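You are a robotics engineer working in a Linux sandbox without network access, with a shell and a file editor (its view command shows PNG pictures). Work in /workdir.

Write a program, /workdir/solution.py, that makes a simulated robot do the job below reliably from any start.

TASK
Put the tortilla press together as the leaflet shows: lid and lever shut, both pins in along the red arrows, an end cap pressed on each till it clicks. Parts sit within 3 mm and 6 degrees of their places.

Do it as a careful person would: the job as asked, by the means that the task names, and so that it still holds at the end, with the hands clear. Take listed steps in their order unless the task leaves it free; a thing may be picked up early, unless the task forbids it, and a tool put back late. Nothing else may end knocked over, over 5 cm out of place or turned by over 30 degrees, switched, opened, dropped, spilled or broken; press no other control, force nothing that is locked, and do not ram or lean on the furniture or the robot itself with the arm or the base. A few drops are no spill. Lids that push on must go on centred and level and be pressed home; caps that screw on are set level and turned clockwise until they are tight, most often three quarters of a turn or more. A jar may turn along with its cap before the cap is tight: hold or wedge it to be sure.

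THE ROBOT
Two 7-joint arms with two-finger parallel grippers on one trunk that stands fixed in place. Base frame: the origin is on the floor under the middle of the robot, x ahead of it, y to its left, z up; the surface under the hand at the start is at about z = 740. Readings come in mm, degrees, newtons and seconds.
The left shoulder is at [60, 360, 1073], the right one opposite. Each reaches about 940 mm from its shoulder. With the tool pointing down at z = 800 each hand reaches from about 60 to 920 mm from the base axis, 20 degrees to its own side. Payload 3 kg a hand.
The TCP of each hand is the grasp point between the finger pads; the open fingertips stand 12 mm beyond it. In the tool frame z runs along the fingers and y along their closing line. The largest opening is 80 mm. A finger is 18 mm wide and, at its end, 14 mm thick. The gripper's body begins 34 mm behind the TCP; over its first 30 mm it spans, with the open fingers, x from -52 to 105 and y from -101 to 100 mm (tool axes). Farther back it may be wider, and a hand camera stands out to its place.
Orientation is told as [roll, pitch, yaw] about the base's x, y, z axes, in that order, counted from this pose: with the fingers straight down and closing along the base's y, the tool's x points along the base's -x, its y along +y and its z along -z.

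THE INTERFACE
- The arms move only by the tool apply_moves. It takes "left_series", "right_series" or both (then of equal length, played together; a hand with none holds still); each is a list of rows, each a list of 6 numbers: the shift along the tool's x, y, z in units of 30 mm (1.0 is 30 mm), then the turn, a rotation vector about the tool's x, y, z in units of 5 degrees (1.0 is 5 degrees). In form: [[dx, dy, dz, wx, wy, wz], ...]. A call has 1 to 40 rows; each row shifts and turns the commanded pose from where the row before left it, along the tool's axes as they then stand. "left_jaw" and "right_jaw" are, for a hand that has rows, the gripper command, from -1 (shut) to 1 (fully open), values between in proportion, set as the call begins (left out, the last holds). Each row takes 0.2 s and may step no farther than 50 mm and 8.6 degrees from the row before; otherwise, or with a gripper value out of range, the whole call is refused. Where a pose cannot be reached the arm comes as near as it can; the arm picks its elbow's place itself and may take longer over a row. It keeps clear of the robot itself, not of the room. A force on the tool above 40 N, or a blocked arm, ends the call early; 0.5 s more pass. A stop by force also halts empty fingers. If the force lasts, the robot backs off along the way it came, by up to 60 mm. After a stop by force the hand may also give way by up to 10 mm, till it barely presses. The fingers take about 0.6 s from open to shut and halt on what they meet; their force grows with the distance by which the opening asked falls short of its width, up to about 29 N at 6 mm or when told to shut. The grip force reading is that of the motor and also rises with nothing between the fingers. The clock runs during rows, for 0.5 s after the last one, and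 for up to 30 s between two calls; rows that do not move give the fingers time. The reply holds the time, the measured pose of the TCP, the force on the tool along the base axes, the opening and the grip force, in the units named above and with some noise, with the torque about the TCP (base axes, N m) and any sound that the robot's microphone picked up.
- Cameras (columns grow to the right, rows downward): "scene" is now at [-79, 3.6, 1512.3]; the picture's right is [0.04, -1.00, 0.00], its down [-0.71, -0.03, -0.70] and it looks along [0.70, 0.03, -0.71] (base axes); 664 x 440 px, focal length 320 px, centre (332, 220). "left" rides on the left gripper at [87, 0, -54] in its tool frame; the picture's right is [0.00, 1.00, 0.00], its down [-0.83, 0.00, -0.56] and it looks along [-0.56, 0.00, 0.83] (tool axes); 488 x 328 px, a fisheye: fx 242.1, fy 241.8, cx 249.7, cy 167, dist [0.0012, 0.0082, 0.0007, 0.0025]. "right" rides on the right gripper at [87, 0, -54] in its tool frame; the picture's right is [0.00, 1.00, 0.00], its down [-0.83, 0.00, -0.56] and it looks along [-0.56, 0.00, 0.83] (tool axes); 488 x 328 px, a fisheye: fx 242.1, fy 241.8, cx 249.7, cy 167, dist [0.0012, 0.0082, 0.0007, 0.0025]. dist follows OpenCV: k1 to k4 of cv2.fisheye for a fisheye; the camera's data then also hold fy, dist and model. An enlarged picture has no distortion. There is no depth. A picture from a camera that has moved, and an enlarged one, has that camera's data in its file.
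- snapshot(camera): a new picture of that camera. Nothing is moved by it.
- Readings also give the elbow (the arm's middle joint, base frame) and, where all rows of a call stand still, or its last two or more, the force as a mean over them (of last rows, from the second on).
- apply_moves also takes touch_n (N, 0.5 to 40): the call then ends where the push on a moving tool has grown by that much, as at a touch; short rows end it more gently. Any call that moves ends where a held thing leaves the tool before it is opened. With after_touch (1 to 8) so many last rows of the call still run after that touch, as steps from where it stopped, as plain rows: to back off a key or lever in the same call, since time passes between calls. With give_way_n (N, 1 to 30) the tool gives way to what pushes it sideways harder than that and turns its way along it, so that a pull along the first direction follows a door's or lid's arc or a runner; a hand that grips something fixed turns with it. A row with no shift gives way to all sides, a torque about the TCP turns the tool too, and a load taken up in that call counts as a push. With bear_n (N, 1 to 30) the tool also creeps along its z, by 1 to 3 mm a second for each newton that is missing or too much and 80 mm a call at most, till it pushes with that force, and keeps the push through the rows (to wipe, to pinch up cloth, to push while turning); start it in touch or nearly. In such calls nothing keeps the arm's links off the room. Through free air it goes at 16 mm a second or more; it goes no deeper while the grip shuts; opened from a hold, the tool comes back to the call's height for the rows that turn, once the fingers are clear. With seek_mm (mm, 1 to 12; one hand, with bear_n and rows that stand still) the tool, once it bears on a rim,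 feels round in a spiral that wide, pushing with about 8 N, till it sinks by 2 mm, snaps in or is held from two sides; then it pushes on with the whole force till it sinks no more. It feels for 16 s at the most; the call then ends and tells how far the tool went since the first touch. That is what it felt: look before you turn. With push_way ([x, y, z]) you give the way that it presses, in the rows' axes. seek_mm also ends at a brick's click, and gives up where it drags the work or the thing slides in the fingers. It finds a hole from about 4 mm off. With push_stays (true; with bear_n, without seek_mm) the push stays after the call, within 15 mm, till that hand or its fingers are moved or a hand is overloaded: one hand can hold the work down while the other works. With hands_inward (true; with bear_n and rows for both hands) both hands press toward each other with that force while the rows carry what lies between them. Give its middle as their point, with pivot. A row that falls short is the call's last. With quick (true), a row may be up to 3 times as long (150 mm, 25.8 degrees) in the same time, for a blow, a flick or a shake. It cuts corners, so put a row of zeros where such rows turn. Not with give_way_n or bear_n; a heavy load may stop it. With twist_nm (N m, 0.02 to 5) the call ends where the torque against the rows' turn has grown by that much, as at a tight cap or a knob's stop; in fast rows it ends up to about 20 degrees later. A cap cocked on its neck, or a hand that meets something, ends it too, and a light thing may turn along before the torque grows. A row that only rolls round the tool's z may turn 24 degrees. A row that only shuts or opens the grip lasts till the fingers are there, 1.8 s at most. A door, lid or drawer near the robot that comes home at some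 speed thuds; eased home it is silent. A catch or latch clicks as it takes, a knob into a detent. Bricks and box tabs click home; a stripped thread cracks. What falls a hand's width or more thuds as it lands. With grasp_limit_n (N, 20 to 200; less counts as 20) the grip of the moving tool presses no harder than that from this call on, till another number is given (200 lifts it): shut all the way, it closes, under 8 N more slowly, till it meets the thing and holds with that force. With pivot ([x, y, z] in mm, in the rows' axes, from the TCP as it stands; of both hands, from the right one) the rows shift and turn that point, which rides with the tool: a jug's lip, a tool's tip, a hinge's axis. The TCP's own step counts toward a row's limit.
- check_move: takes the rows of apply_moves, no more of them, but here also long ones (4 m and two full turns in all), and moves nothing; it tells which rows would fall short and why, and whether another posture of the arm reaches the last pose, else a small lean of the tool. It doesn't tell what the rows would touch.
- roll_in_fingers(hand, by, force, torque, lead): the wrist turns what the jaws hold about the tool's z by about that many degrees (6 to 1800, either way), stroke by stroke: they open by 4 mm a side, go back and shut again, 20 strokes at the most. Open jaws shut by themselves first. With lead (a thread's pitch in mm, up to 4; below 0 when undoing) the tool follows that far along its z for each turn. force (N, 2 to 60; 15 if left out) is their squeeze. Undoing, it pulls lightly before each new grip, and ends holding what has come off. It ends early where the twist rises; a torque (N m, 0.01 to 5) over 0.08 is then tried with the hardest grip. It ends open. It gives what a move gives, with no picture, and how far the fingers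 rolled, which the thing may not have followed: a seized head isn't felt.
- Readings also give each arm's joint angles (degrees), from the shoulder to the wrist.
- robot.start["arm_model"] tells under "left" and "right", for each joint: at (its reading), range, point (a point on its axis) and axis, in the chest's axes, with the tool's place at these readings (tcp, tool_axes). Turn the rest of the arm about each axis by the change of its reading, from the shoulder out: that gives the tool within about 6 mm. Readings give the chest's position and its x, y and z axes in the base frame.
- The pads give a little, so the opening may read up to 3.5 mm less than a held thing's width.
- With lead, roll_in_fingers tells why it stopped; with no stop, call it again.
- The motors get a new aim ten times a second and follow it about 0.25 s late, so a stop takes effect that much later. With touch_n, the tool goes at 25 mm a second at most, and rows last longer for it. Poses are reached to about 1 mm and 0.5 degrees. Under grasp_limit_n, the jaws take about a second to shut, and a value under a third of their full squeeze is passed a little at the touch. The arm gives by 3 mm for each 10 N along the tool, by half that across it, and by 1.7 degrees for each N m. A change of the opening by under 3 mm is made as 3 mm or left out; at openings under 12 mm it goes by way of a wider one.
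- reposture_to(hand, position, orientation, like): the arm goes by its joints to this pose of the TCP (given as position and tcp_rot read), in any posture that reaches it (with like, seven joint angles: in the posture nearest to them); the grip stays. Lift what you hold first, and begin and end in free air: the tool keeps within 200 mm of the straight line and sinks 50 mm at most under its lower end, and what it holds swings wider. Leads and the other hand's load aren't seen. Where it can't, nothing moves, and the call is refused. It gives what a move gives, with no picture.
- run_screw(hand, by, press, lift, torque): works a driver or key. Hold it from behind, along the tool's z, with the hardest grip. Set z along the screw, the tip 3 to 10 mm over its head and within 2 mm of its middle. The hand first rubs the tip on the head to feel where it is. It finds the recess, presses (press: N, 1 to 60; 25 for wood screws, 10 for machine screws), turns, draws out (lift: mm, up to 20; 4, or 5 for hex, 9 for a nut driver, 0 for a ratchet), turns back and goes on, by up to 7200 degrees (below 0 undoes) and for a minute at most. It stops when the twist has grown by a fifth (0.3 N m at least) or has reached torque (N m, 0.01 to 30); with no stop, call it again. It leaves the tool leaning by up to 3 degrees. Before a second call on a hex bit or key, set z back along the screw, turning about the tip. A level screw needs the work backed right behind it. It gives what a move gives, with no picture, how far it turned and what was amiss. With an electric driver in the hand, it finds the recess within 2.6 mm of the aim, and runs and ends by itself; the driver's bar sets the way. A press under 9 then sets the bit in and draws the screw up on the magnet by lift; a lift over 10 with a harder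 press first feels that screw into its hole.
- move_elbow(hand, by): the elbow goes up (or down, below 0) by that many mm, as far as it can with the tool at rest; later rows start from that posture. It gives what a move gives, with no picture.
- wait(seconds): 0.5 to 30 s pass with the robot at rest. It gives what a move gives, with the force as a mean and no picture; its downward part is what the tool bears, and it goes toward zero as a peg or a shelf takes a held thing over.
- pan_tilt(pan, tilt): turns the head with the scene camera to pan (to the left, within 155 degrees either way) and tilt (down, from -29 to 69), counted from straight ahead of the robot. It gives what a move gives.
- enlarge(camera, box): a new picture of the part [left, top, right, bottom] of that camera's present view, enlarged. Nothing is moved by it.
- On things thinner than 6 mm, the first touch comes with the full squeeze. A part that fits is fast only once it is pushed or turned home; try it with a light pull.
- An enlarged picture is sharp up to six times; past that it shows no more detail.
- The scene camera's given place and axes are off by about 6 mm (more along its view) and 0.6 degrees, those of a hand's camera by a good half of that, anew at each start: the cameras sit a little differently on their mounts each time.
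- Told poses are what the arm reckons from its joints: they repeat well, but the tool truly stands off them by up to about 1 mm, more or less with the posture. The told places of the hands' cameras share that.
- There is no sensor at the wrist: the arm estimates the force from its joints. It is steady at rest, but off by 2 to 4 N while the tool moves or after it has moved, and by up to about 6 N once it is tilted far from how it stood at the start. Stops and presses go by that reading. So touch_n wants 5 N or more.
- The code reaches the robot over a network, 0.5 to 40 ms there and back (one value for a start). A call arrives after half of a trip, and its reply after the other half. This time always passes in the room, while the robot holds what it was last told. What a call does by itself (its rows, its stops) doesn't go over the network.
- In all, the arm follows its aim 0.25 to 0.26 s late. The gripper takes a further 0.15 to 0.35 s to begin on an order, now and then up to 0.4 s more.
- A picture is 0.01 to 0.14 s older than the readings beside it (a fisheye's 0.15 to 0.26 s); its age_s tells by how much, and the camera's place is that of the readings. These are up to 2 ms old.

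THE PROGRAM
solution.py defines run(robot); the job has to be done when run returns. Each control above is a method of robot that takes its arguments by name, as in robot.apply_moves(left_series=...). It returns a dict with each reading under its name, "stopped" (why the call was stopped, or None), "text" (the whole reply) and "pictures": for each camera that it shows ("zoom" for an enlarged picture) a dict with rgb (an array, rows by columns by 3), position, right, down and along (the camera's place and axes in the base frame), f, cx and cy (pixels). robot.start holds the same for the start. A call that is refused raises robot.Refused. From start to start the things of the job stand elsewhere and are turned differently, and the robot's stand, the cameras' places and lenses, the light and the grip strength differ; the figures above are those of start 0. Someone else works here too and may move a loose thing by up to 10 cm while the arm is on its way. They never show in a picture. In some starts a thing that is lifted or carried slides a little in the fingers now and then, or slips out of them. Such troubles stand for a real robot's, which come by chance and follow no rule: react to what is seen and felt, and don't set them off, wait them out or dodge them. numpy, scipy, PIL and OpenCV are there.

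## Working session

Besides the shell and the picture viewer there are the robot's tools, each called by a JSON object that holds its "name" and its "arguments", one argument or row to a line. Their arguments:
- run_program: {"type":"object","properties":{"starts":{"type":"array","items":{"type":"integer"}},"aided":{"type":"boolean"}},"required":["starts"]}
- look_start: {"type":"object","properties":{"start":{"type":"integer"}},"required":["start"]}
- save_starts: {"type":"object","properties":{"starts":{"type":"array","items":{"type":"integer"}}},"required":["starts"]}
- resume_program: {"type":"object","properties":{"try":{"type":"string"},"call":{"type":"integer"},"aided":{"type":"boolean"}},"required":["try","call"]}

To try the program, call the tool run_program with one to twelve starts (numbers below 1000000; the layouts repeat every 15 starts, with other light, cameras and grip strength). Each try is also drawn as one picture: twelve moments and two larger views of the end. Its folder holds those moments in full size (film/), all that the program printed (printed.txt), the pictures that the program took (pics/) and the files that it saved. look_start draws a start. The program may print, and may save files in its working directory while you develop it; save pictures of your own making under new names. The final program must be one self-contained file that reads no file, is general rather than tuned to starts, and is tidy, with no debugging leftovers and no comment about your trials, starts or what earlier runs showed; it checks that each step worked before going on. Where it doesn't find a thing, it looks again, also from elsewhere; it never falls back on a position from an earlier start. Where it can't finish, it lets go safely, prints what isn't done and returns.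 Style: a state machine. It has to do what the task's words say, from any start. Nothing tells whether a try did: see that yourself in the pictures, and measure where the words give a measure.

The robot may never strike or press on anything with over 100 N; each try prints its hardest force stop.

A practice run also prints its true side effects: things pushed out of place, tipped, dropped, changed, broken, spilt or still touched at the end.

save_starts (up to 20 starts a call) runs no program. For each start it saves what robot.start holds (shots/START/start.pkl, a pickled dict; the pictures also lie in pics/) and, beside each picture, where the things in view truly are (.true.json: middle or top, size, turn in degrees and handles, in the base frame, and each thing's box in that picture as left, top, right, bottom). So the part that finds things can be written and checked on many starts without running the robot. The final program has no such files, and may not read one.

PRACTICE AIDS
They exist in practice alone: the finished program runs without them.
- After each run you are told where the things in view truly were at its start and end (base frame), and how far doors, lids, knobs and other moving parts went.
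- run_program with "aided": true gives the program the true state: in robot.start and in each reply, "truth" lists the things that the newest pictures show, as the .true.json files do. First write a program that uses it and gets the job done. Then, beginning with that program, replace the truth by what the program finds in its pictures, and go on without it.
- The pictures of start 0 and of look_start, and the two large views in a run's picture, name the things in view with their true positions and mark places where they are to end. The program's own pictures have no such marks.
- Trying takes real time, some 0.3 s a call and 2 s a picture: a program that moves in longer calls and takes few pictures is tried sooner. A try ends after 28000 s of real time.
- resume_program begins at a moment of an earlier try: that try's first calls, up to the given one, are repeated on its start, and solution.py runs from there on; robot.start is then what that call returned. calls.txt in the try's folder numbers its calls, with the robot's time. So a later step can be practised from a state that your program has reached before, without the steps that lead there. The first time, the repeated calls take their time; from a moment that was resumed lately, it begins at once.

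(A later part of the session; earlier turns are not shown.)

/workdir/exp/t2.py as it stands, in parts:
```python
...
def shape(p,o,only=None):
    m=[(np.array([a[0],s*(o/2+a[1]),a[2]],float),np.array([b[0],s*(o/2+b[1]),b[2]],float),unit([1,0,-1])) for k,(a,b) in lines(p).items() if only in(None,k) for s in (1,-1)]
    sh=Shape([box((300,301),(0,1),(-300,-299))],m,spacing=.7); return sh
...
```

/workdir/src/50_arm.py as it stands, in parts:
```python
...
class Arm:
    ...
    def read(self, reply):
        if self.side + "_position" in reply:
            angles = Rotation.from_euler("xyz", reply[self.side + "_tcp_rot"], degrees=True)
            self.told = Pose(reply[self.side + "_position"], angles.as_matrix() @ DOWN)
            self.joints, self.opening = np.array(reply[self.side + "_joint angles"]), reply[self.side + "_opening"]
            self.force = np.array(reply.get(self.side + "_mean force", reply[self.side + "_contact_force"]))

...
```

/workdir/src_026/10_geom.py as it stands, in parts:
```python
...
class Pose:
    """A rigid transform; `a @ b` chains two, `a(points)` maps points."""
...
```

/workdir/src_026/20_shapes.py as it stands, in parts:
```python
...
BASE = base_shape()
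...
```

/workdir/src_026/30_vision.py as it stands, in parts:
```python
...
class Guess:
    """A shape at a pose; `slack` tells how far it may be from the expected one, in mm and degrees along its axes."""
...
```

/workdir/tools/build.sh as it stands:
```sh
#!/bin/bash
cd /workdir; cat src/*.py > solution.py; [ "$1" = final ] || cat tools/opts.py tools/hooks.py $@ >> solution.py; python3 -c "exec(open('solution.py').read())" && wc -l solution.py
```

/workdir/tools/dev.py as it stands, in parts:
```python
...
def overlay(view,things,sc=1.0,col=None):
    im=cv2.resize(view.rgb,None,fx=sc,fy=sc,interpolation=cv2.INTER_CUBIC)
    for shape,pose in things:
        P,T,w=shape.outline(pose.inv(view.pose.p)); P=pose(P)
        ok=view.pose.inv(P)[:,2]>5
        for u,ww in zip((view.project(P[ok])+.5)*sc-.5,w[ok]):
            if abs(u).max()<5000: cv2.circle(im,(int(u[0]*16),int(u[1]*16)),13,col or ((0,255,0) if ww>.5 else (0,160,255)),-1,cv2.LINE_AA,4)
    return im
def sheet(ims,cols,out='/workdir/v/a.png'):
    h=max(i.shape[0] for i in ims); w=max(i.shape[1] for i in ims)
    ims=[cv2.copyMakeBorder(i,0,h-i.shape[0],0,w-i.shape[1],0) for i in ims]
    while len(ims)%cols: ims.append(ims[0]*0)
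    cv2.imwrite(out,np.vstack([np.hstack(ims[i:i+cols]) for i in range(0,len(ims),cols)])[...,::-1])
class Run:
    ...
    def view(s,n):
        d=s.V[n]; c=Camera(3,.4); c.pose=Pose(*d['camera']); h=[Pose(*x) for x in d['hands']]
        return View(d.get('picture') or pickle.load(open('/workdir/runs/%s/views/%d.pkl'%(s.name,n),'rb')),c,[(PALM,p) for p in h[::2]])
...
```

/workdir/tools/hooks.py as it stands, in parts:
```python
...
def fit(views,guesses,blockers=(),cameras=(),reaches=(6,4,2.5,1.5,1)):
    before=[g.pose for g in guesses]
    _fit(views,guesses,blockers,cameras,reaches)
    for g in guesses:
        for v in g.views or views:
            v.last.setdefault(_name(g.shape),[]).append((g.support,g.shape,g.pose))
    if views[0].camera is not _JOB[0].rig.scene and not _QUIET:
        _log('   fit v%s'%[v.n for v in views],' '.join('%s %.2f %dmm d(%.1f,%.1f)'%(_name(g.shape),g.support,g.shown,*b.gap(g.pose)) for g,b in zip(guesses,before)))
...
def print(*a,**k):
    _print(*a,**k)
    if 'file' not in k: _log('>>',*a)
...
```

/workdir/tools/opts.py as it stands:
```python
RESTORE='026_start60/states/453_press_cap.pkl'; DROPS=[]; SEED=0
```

```bash
cd /workdir && grep -v "jaws\|  fit v" runs/028_start60/log.txt | head -34 | cut -c7-170 | sed 's/  */ /g; s/array//g'; grep reposture runs/028_start60/log.txt; echo; for f in runs/02[46]_start*/log.txt; do grep -B0 -A1 "snap" $f | grep both | sed 's/array//g; s/  */ /g' | awk -F'[][]' '{printf "%s | ", $4}'; echo; done | head -24
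```

```text
PRESS_CAP done 2 call 453 MB 101
 reposture left 683.6 [ 6.3 -17.8 -24.9 139.4 -8.9 57. -12.7]
 travel right (750.7, -43.8, 839.4 | -180.0, 25.0, -98.8) e [-0.4 0.4 -0.6]
 ears [-0.1 -1.7 -1. ]
 feel right (752.7, -20.5, 788.6 | -180.0, 25.0, -98.8) e [ 0.3 -0.9 0.3] F [0.02 0.37 1.96]
 feel right (755.4, -2.7, 788.6 | -180.0, 25.0, -98.8) e [-0.4 -0. 0.3] F [ 1.32 -0.65 0.21]
 travel left (778.9, 149.2, 832.6 | -180.0, -35.0, -98.8) e [-0.4 0.1 -0.4]
 ears [ 0.1 -0.9 0.1]
 feel left (774.8, 117.7, 788.6 | -180.0, -35.0, -98.8) e [ 0.7 -0.7 0.2] F [0.29 0.03 1.14]
 feel left (772.1, 99.9, 788.6 | -180.0, -35.0, -98.8) e [0.5 0. 0.1] F [-0.3 1.75 0.68]
 both (([772.1, 100.2, 789.1]), ([0.15, 4.03, 0.68]), 0.0) (([756. , -2.3, 789.1]), ([ 0.17, -3.5 , 2.24]), 0.0)
 both (([772.5, 100.5, 789.4]), ([0.57, 6.56, 1.24]), 0.0) (([756. , -1.8, 788.9]), ([-0.32, -6.98, 2.29]), 0.0)
 both (([772.9, 100.3, 789.2]), ([-1.26, 9.53, 2.43]), 0.0) (([755.7, -1.5, 789. ]), ([-1.71, -9.7 , 2.65]), 0.0)
 both (([772.8, 100.5, 789.5]), ([ 0.25, 10.76, 1.07]), 0.0) (([756. , -1.3, 789. ]), ([ -2.04, -11.59, 2.83]), 0.0)
 both (([773.1, 100.7, 789.3]), ([-0.98, 14.15, 2.24]), 0.0) (([756.8, -1.1, 788.8]), ([ -3.53, -14.43, 3.11]), 0.0)
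 ! {'heard': 'snap'}
 both (([772.9, 100.9, 789.6]), ([ 0.61, 15.23, 0.54]), 0.0) (([757.2, -0.9, 788.7]), ([ -4.32, -18.09, 3.45]), 0.0)
 both (([772.5, 100.4, 789.3]), ([0.28, 3.37, 0.26]), 0.0) (([755.8, -2.2, 789.1]), ([ 1.32, -4.29, 2.37]), 0.0)
 both (([771.9, 100.3, 788.8]), ([0.28, 1.4 , 0.55]), 0.0) (([754.8, -2.3, 789. ]), ([ 1.24, -1.57, 3.62]), 0.0)
CHECK done 2 call 489 MB 113
 travel left (736.0, 38.4, 887.2 | -180.0, 0.0, -153.8) e [0.2 0.5 0.2]
 travel left (739.5, 61.2, 887.2 | 180.0, 0.0, 136.2) e [-0.7 0.2 0.9]
 press (667.7, 60.8, 740.2 | 0.0, -0.0, -98.8) truth-est [-0.7 -1. -0.2] (1.2, -0.1, 28.1 | 0.0, -0.0, 1.1)
 seated cap of the lid True (-31.9, 97.0, 43.1 | 0.3, -0.0, -89.3) [-0.6 1. 0.8]
PLAN done 3 call 496 MB 118
FETCH done 3 call 496 MB 118
 travel right (605.4, 18.5, 960.0 | -180.0, 0.0, -145.2) e [ 1.6 -1. -0.1]
 press (667.1, 60.4, 738.8 | -0.0, -0.0, -97.7) truth-est [-0.1 -0.5 1.2] (-0.3, 0.2, 27.8 | 0.0, 0.0, 0.3)
 travel right (511.1, -329.8, 934.4 | -180.0, 0.0, -176.2) e [0.3 0.2 0.1]
 travel right (535.0, -377.6, 934.4 | -180.0, 0.0, -130.7) e [-0.2 -0.3 0.5]
 at lever (539.4, -231.3, 750.0 | -1.1, 3.2, -155.6) truth-est [ 1.2 -0.8 1. ]
 travel right (562.2, -294.4, 847.6 | 176.8, -1.1, 114.5) e [-0.3 0.5 -0.4]
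 at lever (540.2, -231.6, 749.9 | -1.0, 0.5, -155.3) truth-est [-0.2 -0.9 0.8]
 feel right (567.3, -291.3, 787.8 | 179.5, -1.0, 114.7) e [ 0.4 -0.1 -0.8] F [0.77 0. 2.64]
  574   reposture left 683.6 [  6.3 -17.8 -24.9 139.4  -8.9  57.  -12.7]
  942 END calls 715 {'apply_moves': (189, 298), 'reposture_to': (1, 2), 'wait': (36, 28), 'enlarge': (36, 30)}

 5.54, 12.27, 0.57 |  4.18, 13.95, 0.42 | 
 4.33, 14.92, 2.87 |  2.45, 16.2 , -0.24 | 
 4.52, 13.2 , 2.27 |  1.76, 12.75, 2.68 | 
 6.71, 13.7 , 1.47 |  5.8 , 14.83, -1.39 | 
-2.01, 16.1 , 2.43 | -2.2 , 14.59, 1.47 | 
 4.49, 12.48, -3.51 |  4.21, 14.13, -1.08 | 
-0.76, 18.44, 0.12 |  1.65, 18.52, -4.28 | 
-3.66, 16.82, -1.62 | -4.39, 14.88, -4.19 | 
 4.36, 14.88, 2.32 |  1.06, 13.96, 1.37 | 
 5.35, 15.74, 0.84 |  4.1 , 19.29, 0.98 | 
 2.72, 17.13, 3.79 | -2.32, 16.82, 3.54 | 
 0.69, 16.34, 1.96 |  2.22, 14.31, 2.53 | 
 4.89, 13.23, 0.96 |  4.02, 14.13, -0.85 | 
10.58, 12.37, 1.97 |  9.23, 10.12, 1.55 | 
 5.09, 13.82, 0.19 | 
 9.24, 9.1 , -3.42 |  9.66, 10.65, -2.83 | 
-4.82, 16.23, 5.02 | -2.14, 15.26, 2.67 | 

 1.55, 13.96, 2.45 |  0.3 , 16.32, 1.88 | 
 5.04, 12.74, 2.38 |  3.83, 13.91, 2.06 | 
 4.78, 14.06, 3.33 | 
 8.14, 9.6 , -0.12 | 10.52, 13.44, -1.94 | 
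-0.49, 15.59, -0.13 |  0.35, 17.63, -3.94 | 
 2.92, 13.01, 0.3  | -1.64, 17.05, -0.59 | 
```

```bash
cd /workdir && echo "RESTORE=None; DROPS=['pin','cap']; SEED=0" > tools/opts.py && tools/build.sh && rm -rf src_029 && cp -r src src_029 && rm -rf runs/0[01]*_start* runs/02[0-3]_start*
```

```text
2241 solution.py
```

{"name": "run_program", "arguments": {
  "starts": [67,68,69,70,71,72,73,74,75,76,77,78],
  "aided": true
}}

```text
start 67: the program ran to its end; ended at 1010 s after 654 calls; force stops 0; side effects: press pin0 on the floor; picture: runs/029_start67/film.png
truly, at the start (base frame, mm): press base middle [691.0, 65.0, 776.0], turned 90.0 degrees; press lid middle [787.0, 381.0, 753.0], turned -63.0 degrees; press lever middle [570.0, -357.0, 756.0], turned 26.0 degrees; hinge pin middle [660.0, -152.0, 770.0], turned 27.0 degrees; hinge pin middle [722.0, -119.0, 770.0], turned 27.0 degrees; end cap middle [610.0, 379.0, 769.0], turned 178.0 degrees; end cap middle [608.0, 319.0, 769.0], turned 178.0 degrees; lever rest middle [661.0, -312.0, 751.0], turned -112.0 degrees; pin rest middle [691.0, -138.0, 755.0], turned -62.0 degrees; cap rest middle [610.0, 349.0, 751.0], turned -92.0 degrees
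truly, at the end (base frame, mm): press base middle [630.0, 115.0, 776.0], turned -99.0 degrees; press lid middle [645.0, 113.0, 781.0], turned -99.0 degrees; press lever middle [632.0, 115.0, 808.0], turned -99.0 degrees; hinge pin middle [493.0, 153.0, 7.0], turned -110.0 degrees; hinge pin middle [728.0, 99.0, 782.0], turned -9.0 degrees; end cap middle [609.0, 379.0, 769.0], turned 178.0 degrees; end cap middle [733.0, 132.0, 782.0], turned -8.0 degrees; cap rest middle [609.0, 349.0, 751.0], turned -92.0 degrees; lever rest middle [661.0, -312.0, 751.0], turned -112.0 degrees
Setback: the lid is not where it was seen.
Setback: the pin slipped out of the right hand.
Setback: the pin is out of reach.
Setback: the pin is not where it was seen.
Setback: the pin is not where it was seen.
Setback: the pin is not where it was seen.
Setback: the pin of the lever is not in its seat.
Setback: the pin is not where it was seen.
Setback: the pin is not where it was seen.
Setback: the pin of the lever is not in its seat.
Setback: the pin is not where it was seen.
Setback: the pin is not where it was seen.
Setback: the pin is not where it was seen.
Not done: pin of the lever, cap of the lever.

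start 68: the program ran to its end; ended at 1102 s after 707 calls; force stops 0; side effects: none; picture: runs/029_start68/film.png
truly, at the start (base frame, mm): press base middle [708.0, 105.0, 776.0], turned -88.0 degrees; press lid middle [817.0, 413.0, 753.0], turned 65.0 degrees; press lever middle [824.0, -191.0, 756.0], turned 172.0 degrees; hinge pin middle [675.0, -180.0, 770.0], turned 32.0 degrees; hinge pin middle [734.0, -142.0, 770.0], turned 32.0 degrees; end cap middle [612.0, 296.0, 769.0], turned -175.0 degrees; end cap middle [617.0, 237.0, 769.0], turned -175.0 degrees; pin rest middle [705.0, -163.0, 755.0], turned -58.0 degrees; lever rest middle [733.0, -305.0, 751.0], turned -102.0 degrees; cap rest middle [615.0, 267.0, 751.0], turned -85.0 degrees
truly, at the end (base frame, mm): press base middle [646.0, 95.0, 776.0], turned -99.0 degrees; press lid middle [661.0, 93.0, 781.0], turned -99.0 degrees; press lever middle [648.0, 94.0, 808.0], turned -99.0 degrees; hinge pin middle [547.0, 30.0, 747.0], turned 171.0 degrees; hinge pin middle [744.0, 79.0, 782.0], turned -9.0 degrees; end cap middle [612.0, 296.0, 769.0], turned -175.0 degrees; end cap middle [749.0, 112.0, 782.0], turned 170.0 degrees; cap rest middle [615.0, 267.0, 751.0], turned -85.0 degrees; lever rest middle [733.0, -305.0, 751.0], turned -102.0 degrees
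Setback: the lid is not where it was seen.
Setback: the lever had to be laid down elsewhere first.
Setback: the pin slipped out of the right hand.
Setback: the pin is out of reach.
Setback: the pin is out of reach.
Setback: the pin is out of reach.
Setback: the pin is not where it was seen.
Setback: the pin is out of reach.
Setback: the pin is not where it was seen.
Setback: the pin is out of reach.
Setback: the pin is out of reach.
Setback: the pin is not where it was seen.
Setback: the pin is out of reach.
Not done: pin of the lever, cap of the lever.

start 69: the program ran to its end; ended at 998 s after 667 calls; force stops 0; side effects: none; picture: runs/029_start69/film.png
truly, at the start (base frame, mm): press base middle [696.0, 95.0, 776.0], turned -59.0 degrees; press lid middle [772.0, 374.0, 753.0], turned 137.0 degrees; press lever middle [874.0, -268.0, 762.0], turned 13.0 degrees; hinge pin middle [668.0, -92.0, 770.0], turned -6.0 degrees; hinge pin middle [737.0, -99.0, 770.0], turned -6.0 degrees; end cap middle [591.0, 343.0, 769.0], turned 176.0 degrees; end cap middle [587.0, 283.0, 769.0], turned 176.0 degrees; pin rest middle [702.0, -98.0, 755.0], turned -96.0 degrees; cap rest middle [590.0, 313.0, 751.0], turned -94.0 degrees; lever rest middle [809.0, -276.0, 751.0], turned -57.0 degrees
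truly, at the end (base frame, mm): press base middle [630.0, 151.0, 776.0], turned -109.0 degrees; press lid middle [645.0, 147.0, 781.0], turned -109.0 degrees; press lever middle [632.0, 150.0, 808.0], turned -109.0 degrees; hinge pin middle [724.0, 120.0, 782.0], turned -19.0 degrees; hinge pin middle [796.0, -65.0, 747.0], turned 168.0 degrees; end cap middle [591.0, 343.0, 769.0], turned 176.0 degrees; end cap middle [735.0, 152.0, 782.0], turned 161.0 degrees; cap rest middle [590.0, 313.0, 751.0], turned -94.0 degrees
Setback: the base is not where it was seen.
Setback: the base had to be moved again.
Setback: the pin slipped out of the right hand.
Setback: the pin is not where it was seen.
Setback: the pin is not where it was seen.
Setback: the pin is not where it was seen.
Setback: the pin is not where it was seen.
Setback: the pin is not where it was seen.
Setback: the pin is out of reach.
Setback: the pin is not where it was seen.
Setback: the pin is not where it was seen.
Setback: the pin is not where it was seen.
Setback: the pin is not where it was seen.
Not done: pin of the lever, cap of the lever.

start 70: the program ran to its end; ended at 234 s after 204 calls; force stops 0; side effects: none; picture: runs/029_start70/film.png
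truly, at the start (base frame, mm): press base middle [727.0, 59.0, 776.0], turned 88.0 degrees; press lid middle [811.0, 302.0, 753.0], turned -87.0 degrees; press lever middle [712.0, -249.0, 762.0], turned -82.0 degrees; hinge pin middle [654.0, -121.0, 770.0], turned 9.0 degrees; hinge pin middle [723.0, -110.0, 770.0], turned 9.0 degrees; end cap middle [650.0, 334.0, 769.0], turned 161.0 degrees; end cap middle [631.0, 277.0, 769.0], turned 161.0 degrees; lever rest middle [718.0, -280.0, 751.0], turned -64.0 degrees; pin rest middle [689.0, -118.0, 755.0], turned -81.0 degrees; cap rest middle [642.0, 305.0, 751.0], turned -109.0 degrees
truly, at the end (base frame, mm): press base middle [727.0, 59.0, 776.0], turned 88.0 degrees; press lid middle [811.0, 302.0, 753.0], turned -87.0 degrees; press lever middle [712.0, -249.0, 762.0], turned -82.0 degrees; hinge pin middle [654.0, -121.0, 770.0], turned 9.0 degrees; hinge pin middle [723.0, -110.0, 770.0], turned 9.0 degrees; end cap middle [650.0, 334.0, 769.0], turned 161.0 degrees; end cap middle [631.0, 277.0, 769.0], turned 161.0 degrees; cap rest middle [642.0, 305.0, 751.0], turned -109.0 degrees
Setback: the base is not where it was seen.
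Setback: the base is not where it was seen.
Setback: the base is not where it was seen.
Setback: the base is not where it was seen.
Setback: the base is not where it was seen.
Setback: the base is not where it was seen.
Setback: the base is not where it was seen.
Setback: the base is not where it was seen.
Setback: the base is not where it was seen.
Setback: the base is not where it was seen.
Setback: the base is not where it was seen.
Setback: the base is not where it was seen.
Setback: the base is not where it was seen.
Not done: lid, pin of the lid, cap of the lid, lever, pin of the lever, cap of the lever.

start 71: the program ran to its end; ended at 1185 s after 766 calls; force stops 0; side effects: none; picture: runs/029_start71/film.png
truly, at the start (base frame, mm): press base middle [724.0, 104.0, 776.0], turned -101.0 degrees; press lid middle [791.0, 362.0, 753.0], turned 93.0 degrees; press lever middle [789.0, -313.0, 765.0], turned -13.0 degrees; hinge pin middle [712.0, -98.0, 770.0], turned -8.0 degrees; hinge pin middle [782.0, -107.0, 770.0], turned -8.0 degrees; end cap middle [589.0, 351.0, 769.0], turned -178.0 degrees; end cap middle [591.0, 291.0, 769.0], turned -178.0 degrees; cap rest middle [591.0, 321.0, 751.0], turned -88.0 degrees; lever rest middle [783.0, -265.0, 751.0], turned -64.0 degrees; pin rest middle [746.0, -105.0, 755.0], turned -98.0 degrees
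truly, at the end (base frame, mm): press base middle [646.0, 116.0, 776.0], turned -119.0 degrees; press lid middle [660.0, 109.0, 781.0], turned -119.0 degrees; press lever middle [647.0, 116.0, 808.0], turned -119.0 degrees; hinge pin middle [732.0, 68.0, 782.0], turned -29.0 degrees; hinge pin middle [621.0, -402.0, 747.0], turned 85.0 degrees; end cap middle [589.0, 351.0, 769.0], turned -178.0 degrees; end cap middle [749.0, 97.0, 782.0], turned 151.0 degrees; cap rest middle [591.0, 321.0, 751.0], turned -88.0 degrees; yellow tin middle [650.0, -780.0, 749.0], turned -84.0 degrees
Setback: the pin slipped out of the right hand.
Setback: the pin could not be lined up.
Setback: the pin could not be lined up.
Setback: the pin has to be taken anew.
Setback: the pin is out of reach.
Setback: the pin is out of reach.
Setback: the pin had to be laid down elsewhere first.
Setback: the pin is out of reach.
Setback: the pin is out of reach.
Setback: the pin is out of reach.
Setback: the pin is out of reach.
Setback: the pin is out of reach.
Setback: the pin is out of reach.
Not done: pin of the lever, cap of the lever.

start 72: the program ran to its end; ended at 1013 s after 659 calls; force stops 0; side effects: none; picture: runs/029_start72/film.png
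truly, at the start (base frame, mm): press base middle [699.0, 27.0, 776.0], turned 136.0 degrees; press lid middle [826.0, 324.0, 753.0], turned 122.0 degrees; press lever middle [919.0, -179.0, 756.0], turned 20.0 degrees; hinge pin middle [711.0, -190.0, 770.0], turned 1.0 degrees; hinge pin middle [781.0, -188.0, 770.0], turned 1.0 degrees; end cap middle [631.0, 292.0, 769.0], turned 176.0 degrees; end cap middle [627.0, 232.0, 769.0], turned 176.0 degrees; cap rest middle [629.0, 262.0, 751.0], turned -94.0 degrees; pin rest middle [746.0, -192.0, 755.0], turned -89.0 degrees; lever rest middle [800.0, -311.0, 751.0], turned -92.0 degrees
truly, at the end (base frame, mm): press base middle [666.0, 60.0, 776.0], turned -110.0 degrees; press lid middle [681.0, 56.0, 781.0], turned -110.0 degrees; press lever middle [667.0, 60.0, 808.0], turned -109.0 degrees; hinge pin middle [759.0, 27.0, 782.0], turned -20.0 degrees; hinge pin middle [572.0, 92.0, 800.0], turned -20.0 degrees; end cap middle [583.0, 124.0, 800.0], turned -20.0 degrees; end cap middle [770.0, 58.0, 782.0], turned 160.0 degrees; cap rest middle [627.0, 262.0, 751.0], turned -94.0 degrees; blue salsa cup middle [369.0, 820.0, 763.0], turned 90.0 degrees
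Setback: the lever had to be laid down elsewhere first.
Setback: the pin slipped out of the right hand.
Setback: the pin is out of reach.
Setback: the pin is out of reach.
The lid lies 1.1 mm and the lever 0.3 mm off the middle.
The press is put together.

start 73: the program ran to its end; ended at 1174 s after 765 calls; force stops 1, the hardest at 40 N; side effects: press pin1 on the floor; picture: runs/029_start73/film.png
truly, at the start (base frame, mm): press base middle [756.0, 116.0, 776.0], turned 91.0 degrees; press lid middle [792.0, 332.0, 753.0], turned -120.0 degrees; press lever middle [746.0, -267.0, 762.0], turned 58.0 degrees; hinge pin middle [724.0, -33.0, 770.0], turned -25.0 degrees; hinge pin middle [787.0, -63.0, 770.0], turned -25.0 degrees; end cap middle [589.0, 347.0, 769.0], turned -161.0 degrees; end cap middle [609.0, 290.0, 769.0], turned -161.0 degrees; cap rest middle [600.0, 319.0, 751.0], turned -71.0 degrees; lever rest middle [716.0, -220.0, 751.0], turned -63.0 degrees; pin rest middle [754.0, -50.0, 755.0], turned -115.0 degrees
truly, at the end (base frame, mm): press base middle [630.0, 152.0, 776.0], turned -119.0 degrees; press lid middle [643.0, 145.0, 781.0], turned -119.0 degrees; press lever middle [630.0, 150.0, 808.0], turned -120.0 degrees; hinge pin middle [716.0, 104.0, 782.0], turned -29.0 degrees; hinge pin middle [261.0, 538.0, 7.0], turned 0.0 degrees; end cap middle [589.0, 347.0, 769.0], turned -161.0 degrees; end cap middle [732.0, 133.0, 782.0], turned 151.0 degrees; cap rest middle [599.0, 319.0, 751.0], turned -71.0 degrees; yellow tin middle [650.0, -730.0, 749.0], turned -84.0 degrees
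Setback: the lid had to be laid down elsewhere first.
Setback: the base is not where it was seen.
Setback: the base had to be moved again.
Setback: the pin slipped out of the right hand.
Setback: the pin is out of reach.
Setback: the pin is out of reach.
Setback: the pin is not where it was seen.
Setback: the pin is not where it was seen.
Setback: the pin is not where it was seen.
Setback: the pin is not where it was seen.
Setback: the pin is out of reach.
Setback: the pin is out of reach.
Setback: the pin is out of reach.
Not done: pin of the lever, cap of the lever.

start 74: the program ran to its end; ended at 1085 s after 682 calls; force stops 0; side effects: none; picture: runs/029_start74/film.png
truly, at the start (base frame, mm): press base middle [777.0, 219.0, 776.0], turned -67.0 degrees; press lid middle [786.0, 520.0, 753.0], turned 163.0 degrees; press lever middle [728.0, -235.0, 762.0], turned -152.0 degrees; hinge pin middle [720.0, 37.0, 770.0], turned -2.0 degrees; hinge pin middle [789.0, 34.0, 770.0], turned -2.0 degrees; end cap middle [583.0, 310.0, 769.0], turned 165.0 degrees; end cap middle [567.0, 252.0, 769.0], turned 165.0 degrees; cap rest middle [576.0, 281.0, 751.0], turned -105.0 degrees; lever rest middle [803.0, -173.0, 751.0], turned -70.0 degrees; pin rest middle [754.0, 33.0, 755.0], turned -92.0 degrees
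truly, at the end (base frame, mm): press base middle [665.0, 151.0, 776.0], turned -89.0 degrees; press lid middle [681.0, 152.0, 781.0], turned -89.0 degrees; press lever middle [666.0, 151.0, 808.0], turned -90.0 degrees; hinge pin middle [764.0, 153.0, 782.0], turned -179.0 degrees; hinge pin middle [697.0, 59.0, 752.0], turned -57.0 degrees; end cap middle [582.0, 310.0, 769.0], turned 164.0 degrees; end cap middle [764.0, 186.0, 782.0], turned 1.0 degrees; cap rest middle [575.0, 281.0, 751.0], turned -106.0 degrees; yellow tin middle [650.0, -730.0, 749.0], turned -84.0 degrees
Setback: the base is not where it was seen.
Setback: the base had to be moved again.
Setback: the pin slipped out of the right hand.
Setback: the pin is out of reach.
Setback: the pin is not where it was seen.
Setback: the pin is out of reach.
Setback: the pin is out of reach.
Setback: the pin is out of reach.
Setback: the pin is out of reach.
Setback: the pin is out of reach.
Setback: the pin is not where it was seen.
Setback: the pin is out of reach.
Setback: the pin is out of reach.
Not done: pin of the lever, cap of the lever.

start 75: the program ran to its end; ended at 984 s after 641 calls; force stops 0; side effects: none; picture: runs/029_start75/film.png
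truly, at the start (base frame, mm): press base middle [773.0, 83.0, 776.0], turned -74.0 degrees; press lid middle [771.0, 356.0, 753.0], turned -139.0 degrees; press lever middle [582.0, -324.0, 756.0], turned -156.0 degrees; hinge pin middle [781.0, -113.0, 770.0], turned 17.0 degrees; hinge pin middle [847.0, -92.0, 770.0], turned 17.0 degrees; end cap middle [574.0, 327.0, 769.0], turned 169.0 degrees; end cap middle [563.0, 269.0, 769.0], turned 169.0 degrees; cap rest middle [569.0, 298.0, 751.0], turned -101.0 degrees; lever rest middle [667.0, -282.0, 751.0], turned -123.0 degrees; pin rest middle [814.0, -105.0, 755.0], turned -73.0 degrees
truly, at the end (base frame, mm): press base middle [665.0, 60.0, 776.0], turned -99.0 degrees; press lid middle [681.0, 58.0, 781.0], turned -99.0 degrees; press lever middle [666.0, 60.0, 808.0], turned -100.0 degrees; hinge pin middle [763.0, 45.0, 782.0], turned -9.0 degrees; hinge pin middle [567.0, 76.0, 800.0], turned 171.0 degrees; end cap middle [573.0, 109.0, 800.0], turned 171.0 degrees; end cap middle [768.0, 77.0, 782.0], turned 171.0 degrees; cap rest middle [569.0, 298.0, 751.0], turned -101.0 degrees; lever rest middle [667.0, -281.0, 751.0], turned -123.0 degrees
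Setback: the lid had to be laid down elsewhere first.
Setback: the pin slipped out of the right hand.
Setback: the pin is not where it was seen.
The lid lies 0.6 mm and the lever 0.1 mm off the middle.
The press is put together.

start 76: the program ran to its end; ended at 1224 s after 805 calls; force stops 0; side effects: none; picture: runs/029_start76/film.png
truly, at the start (base frame, mm): press base middle [695.0, 23.0, 776.0], turned 93.0 degrees; press lid middle [830.0, 322.0, 753.0], turned 38.0 degrees; press lever middle [839.0, -282.0, 762.0], turned 115.0 degrees; hinge pin middle [739.0, -151.0, 770.0], turned -3.0 degrees; hinge pin middle [809.0, -155.0, 770.0], turned -3.0 degrees; end cap middle [649.0, 369.0, 769.0], turned 159.0 degrees; end cap middle [627.0, 313.0, 769.0], turned 159.0 degrees; cap rest middle [639.0, 340.0, 751.0], turned -111.0 degrees; lever rest middle [742.0, -270.0, 751.0], turned -98.0 degrees
truly, at the end (base frame, mm): press base middle [666.0, 43.0, 776.0], turned -109.0 degrees; press lid middle [680.0, 37.0, 781.0], turned -109.0 degrees; press lever middle [667.0, 43.0, 808.0], turned -110.0 degrees; hinge pin middle [759.0, 11.0, 782.0], turned -19.0 degrees; hinge pin middle [572.0, 76.0, 800.0], turned 161.0 degrees; end cap middle [583.0, 107.0, 800.0], turned 161.0 degrees; end cap middle [770.0, 42.0, 782.0], turned -19.0 degrees; cap rest middle [637.0, 341.0, 751.0], turned -111.0 degrees
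Setback: the lever had to be laid down elsewhere first.
Setback: the pin slipped out of the right hand.
Setback: the pin is not where it was seen.
Setback: the pin is out of reach.
Setback: the pin is not where it was seen.
Setback: the pin is out of reach.
Setback: the pin is not where it was seen.
Setback: the cap slipped out of the left hand.
The lid lies 0.5 mm and the lever 0.3 mm off the middle.
The press is put together.

start 77: the program ran to its end; ended at 781 s after 510 calls; force stops 0; side effects: none; picture: runs/029_start77/film.png
truly, at the start (base frame, mm): press base middle [727.0, 147.0, 776.0], turned 0.0 degrees; press lid middle [764.0, 426.0, 753.0], turned 88.0 degrees; press lever middle [678.0, -259.0, 760.0], turned 104.0 degrees; hinge pin middle [610.0, -33.0, 770.0], turned -2.0 degrees; hinge pin middle [680.0, -35.0, 770.0], turned -2.0 degrees; end cap middle [596.0, 389.0, 769.0], turned 164.0 degrees; end cap middle [579.0, 331.0, 769.0], turned 164.0 degrees; cap rest middle [588.0, 360.0, 751.0], turned -106.0 degrees; pin rest middle [644.0, -37.0, 755.0], turned -92.0 degrees; lever rest middle [663.0, -199.0, 751.0], turned -109.0 degrees
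truly, at the end (base frame, mm): press base middle [666.0, 115.0, 776.0], turned -99.0 degrees; press lid middle [681.0, 113.0, 781.0], turned -99.0 degrees; press lever middle [667.0, 116.0, 808.0], turned -99.0 degrees; hinge pin middle [568.0, 131.0, 800.0], turned -9.0 degrees; hinge pin middle [764.0, 99.0, 782.0], turned -9.0 degrees; end cap middle [573.0, 164.0, 800.0], turned 171.0 degrees; end cap middle [769.0, 132.0, 782.0], turned -9.0 degrees; cap rest middle [587.0, 360.0, 751.0], turned -107.0 degrees; yellow tin middle [650.0, -730.0, 749.0], turned -84.0 degrees
The lid lies 0.3 mm and the lever 0.2 mm off the middle.
The press is put together.

start 78: the program ran to its end; ended at 1018 s after 655 calls; force stops 0; side effects: none; picture: runs/029_start78/film.png
truly, at the start (base frame, mm): press base middle [784.0, 143.0, 776.0], turned -97.0 degrees; press lid middle [809.0, 424.0, 753.0], turned 158.0 degrees; press lever middle [801.0, -329.0, 755.0], turned -37.0 degrees; hinge pin middle [720.0, -69.0, 770.0], turned 2.0 degrees; hinge pin middle [790.0, -66.0, 770.0], turned 2.0 degrees; end cap middle [570.0, 331.0, 769.0], turned 173.0 degrees; end cap middle [562.0, 272.0, 769.0], turned 173.0 degrees; cap rest middle [567.0, 301.0, 751.0], turned -97.0 degrees; pin rest middle [754.0, -70.0, 755.0], turned -88.0 degrees
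truly, at the end (base frame, mm): press base middle [630.0, 131.0, 776.0], turned -109.0 degrees; press lid middle [645.0, 127.0, 781.0], turned -109.0 degrees; press lever middle [631.0, 131.0, 808.0], turned -109.0 degrees; hinge pin middle [723.0, 99.0, 782.0], turned -19.0 degrees; hinge pin middle [536.0, 163.0, 800.0], turned -19.0 degrees; end cap middle [547.0, 194.0, 800.0], turned -19.0 degrees; end cap middle [734.0, 130.0, 782.0], turned -19.0 degrees; cap rest middle [565.0, 302.0, 751.0], turned -97.0 degrees
Setback: the pin slipped out of the right hand.
Setback: the pin is out of reach.
Setback: the pin is out of reach.
Setback: the pin is out of reach.
The lid lies 1.0 mm and the lever 0.0 mm off the middle.
The press is put together.
```

```bash
cd /workdir && head -22 runs/029_start70/log.txt | cut -c7-150; python3 - <<'EOF'
import cv2,numpy as np
a=[cv2.imread('runs/029_start70/views/%d.jpg'%n) for n in (0,1)]
a[0]=cv2.resize(a[0],None,fx=488/a[0].shape[0],fy=488/a[0].shape[0],interpolation=cv2.INTER_AREA)
cv2.imwrite('v/a.png',np.hstack(a))
EOF
```

```text
SURVEY done 0 call 0 MB 88
  reposture left 3.6 [  6.4 -17.7 -25.  139.2  -8.8  57.2 -12.7]
CALIBRATE done 0 call 11 MB 187
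  travel left (565.7, 86.9, 1053.1 | 180.0, 0.0, 170.2) e [-0.3 -0.  -0.9]
   fit v[2] BASE 0.46 1629mm d(1.4,0.2)
   fit v[2] BASE 0.37 1619mm d(2.5,1.0)
  travel left (664.3, 92.6, 945.0 | 180.0, 0.0, 150.2) e [0.6 0.3 0.3]
   fit v[3] BASE 0.36 1610mm d(3.9,1.3)
   fit v[3] BASE 0.32 1541mm d(5.1,1.2)
>> Setback: the base is not where it was seen.
RECOVER done 0 call 17 MB 187
SURVEY done 0 call 17 MB 187
CALIBRATE done 0 call 26 MB 187
  travel left (565.5, 87.0, 1053.1 | -180.0, 0.0, 170.2) e [-0.6  0.2  0.9]
   fit v[6] BASE 0.46 1629mm d(1.1,0.2)
   fit v[6] BASE 0.37 1624mm d(2.3,0.8)
  travel left (664.7, 92.6, 944.9 | 180.0, 0.0, 150.2) e [ 0.1 -0.2  0.4]
   fit v[7] BASE 0.35 1610mm d(3.3,1.3)
   fit v[7] BASE 0.31 1541mm d(4.4,1.1)
>> Setback: the base is not where it was seen.
RECOVER done 0 call 32 MB 187
SURVEY done 0 call 32 MB 187Traceback (most recent call last):
  File "<stdin>", line 4, in <module>
    return _nx.concatenate(arrs, 1, dtype=dtype, casting=casting)
           ~~~~~~~~~~~~~~~^^^^^^^^^^^^^^^^^^^^^^^^^^^^^^^^^^^^^^^
ValueError: all the input array dimensions except for the concatenation axis must match exactly, but along dimension 0, the array at index 0 has size 488 and the array at index 1 has size 697
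```

View /workdir/v/a.png

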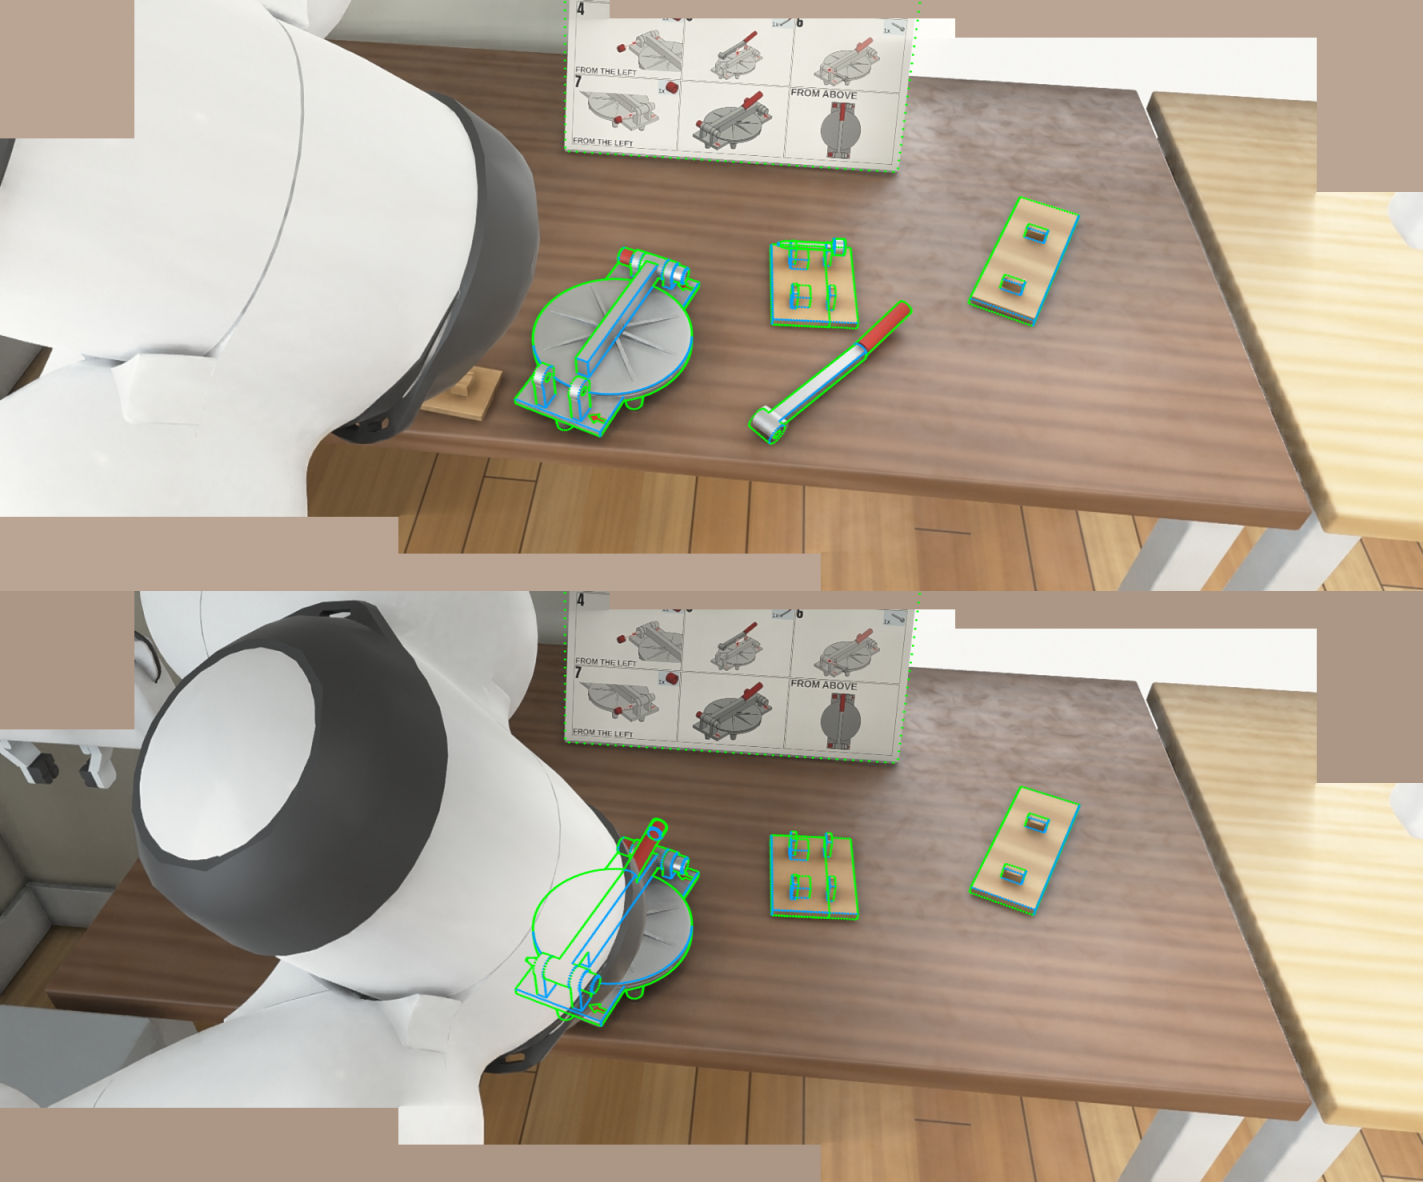

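```bash
cd /workdir && cat > exp/t45.py <<'EOF'
exec(open('tools/dev.py').read())
r=Run('029_start70'); ims=[]
for n in (2,3):
    v=r.view(n); l=r.V[n]['last']['BASE']; _,p,R=l[0]; P=Pose(p,R); print(P)
    ims.append(overlay(v,[(BASE,P)],1.4))
    g=Guess(BASE,P,(6,6,6,1,1,5)); fit([v],[g],reaches=(8,6,4,2.5,1.5)); print(g.pose,g.support); ims.append(overlay(v,[(BASE,g.pose)],1.4))
sheet(ims,2)
EOF
python3 exp/t45.py; for f in runs/02[469]_start*/log.txt; do awk '/CALIBRATE/{n++} n==1' $f | grep "fit v\[[0-9]*\] BASE" | awk '{printf "%s ", $5}' | awk '{for(i=1;i<=NF;i+=2) printf "%s ", ($i>$(i+1)?$i:$(i+1)); printf "| "}'; done; echo
```

```text
(719.7, 60.3, 739.3 | 0.0, 0.0, 87.6)
(731.4, 59.0, 727.9 | 0.0, 0.2, 87.5) 0.741852436344198
(727.2, 62.0, 739.2 | 0.0, 0.0, 86.2)
(731.2, 58.5, 728.2 | -0.1, 0.0, 87.5) 0.7500770342840283
0.69 0.76 0.71 0.69 0.67 0.69 | 0.70 0.70 0.76 0.65 0.70 0.75 | 0.76 0.77 0.77 0.69 0.70 0.72 | 0.74 0.77 0.75 0.68 0.68 0.75 | 0.57 0.52 0.59 0.69 0.72 0.69 | 0.52 0.47 0.64 0.71 0.75 0.72 | 0.70 0.71 0.70 0.69 0.72 0.68 | 0.60 0.68 0.64 0.60 0.71 0.73 | 0.72 0.73 0.69 0.74 0.76 0.73 | 0.73 0.74 0.72 0.55 0.64 0.70 | 0.72 0.79 0.77 0.69 0.70 0.72 | 0.53 0.62 0.70 0.69 0.77 0.75 | 0.76 0.76 0.74 0.52 0.64 0.72 | 0.61 0.70 0.69 0.63 0.69 0.66 | 0.64 0.69 0.69 0.66 0.74 0.75 | 0.76 0.76 0.75 0.68 0.72 0.69 | 0.67 0.71 0.62 0.65 0.74 0.75 | 0.64 0.61 0.62 0.74 0.75 0.73 | 0.74 0.74 0.71 0.66 0.70 0.73 | 0.66 0.67 0.74 0.66 0.67 0.72 | 0.71 0.74 0.72 0.66 0.67 0.69 | 0.54 0.52 0.52 0.71 0.73 0.77 | 0.73 0.76 0.70 0.68 0.71 0.70 | 0.64 0.67 0.70 0.60 0.70 0.74 | 0.71 0.73 0.69 0.60 0.67 0.73 | 0.75 0.77 0.73 0.61 0.72 0.76 | 0.72 0.71 0.65 0.72 0.76 0.74 | 0.46 0.36 | 0.74 0.79 0.78 0.64 0.70 0.69 | 0.69 0.66 0.70 0.68 0.76 0.70 | 0.71 0.76 0.73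 0.59 0.70 0.74 | 0.75 0.76 0.70 0.71 0.74 0.75 | 0.67 0.72 0.65 0.72 0.73 0.68 | 0.64 0.72 0.67 0.71 0.72 0.69 | 0.69 0.68 0.73 0.76 0.75 0.76 | 0.65 0.72 0.75 0.66 0.69 0.71 | 
```

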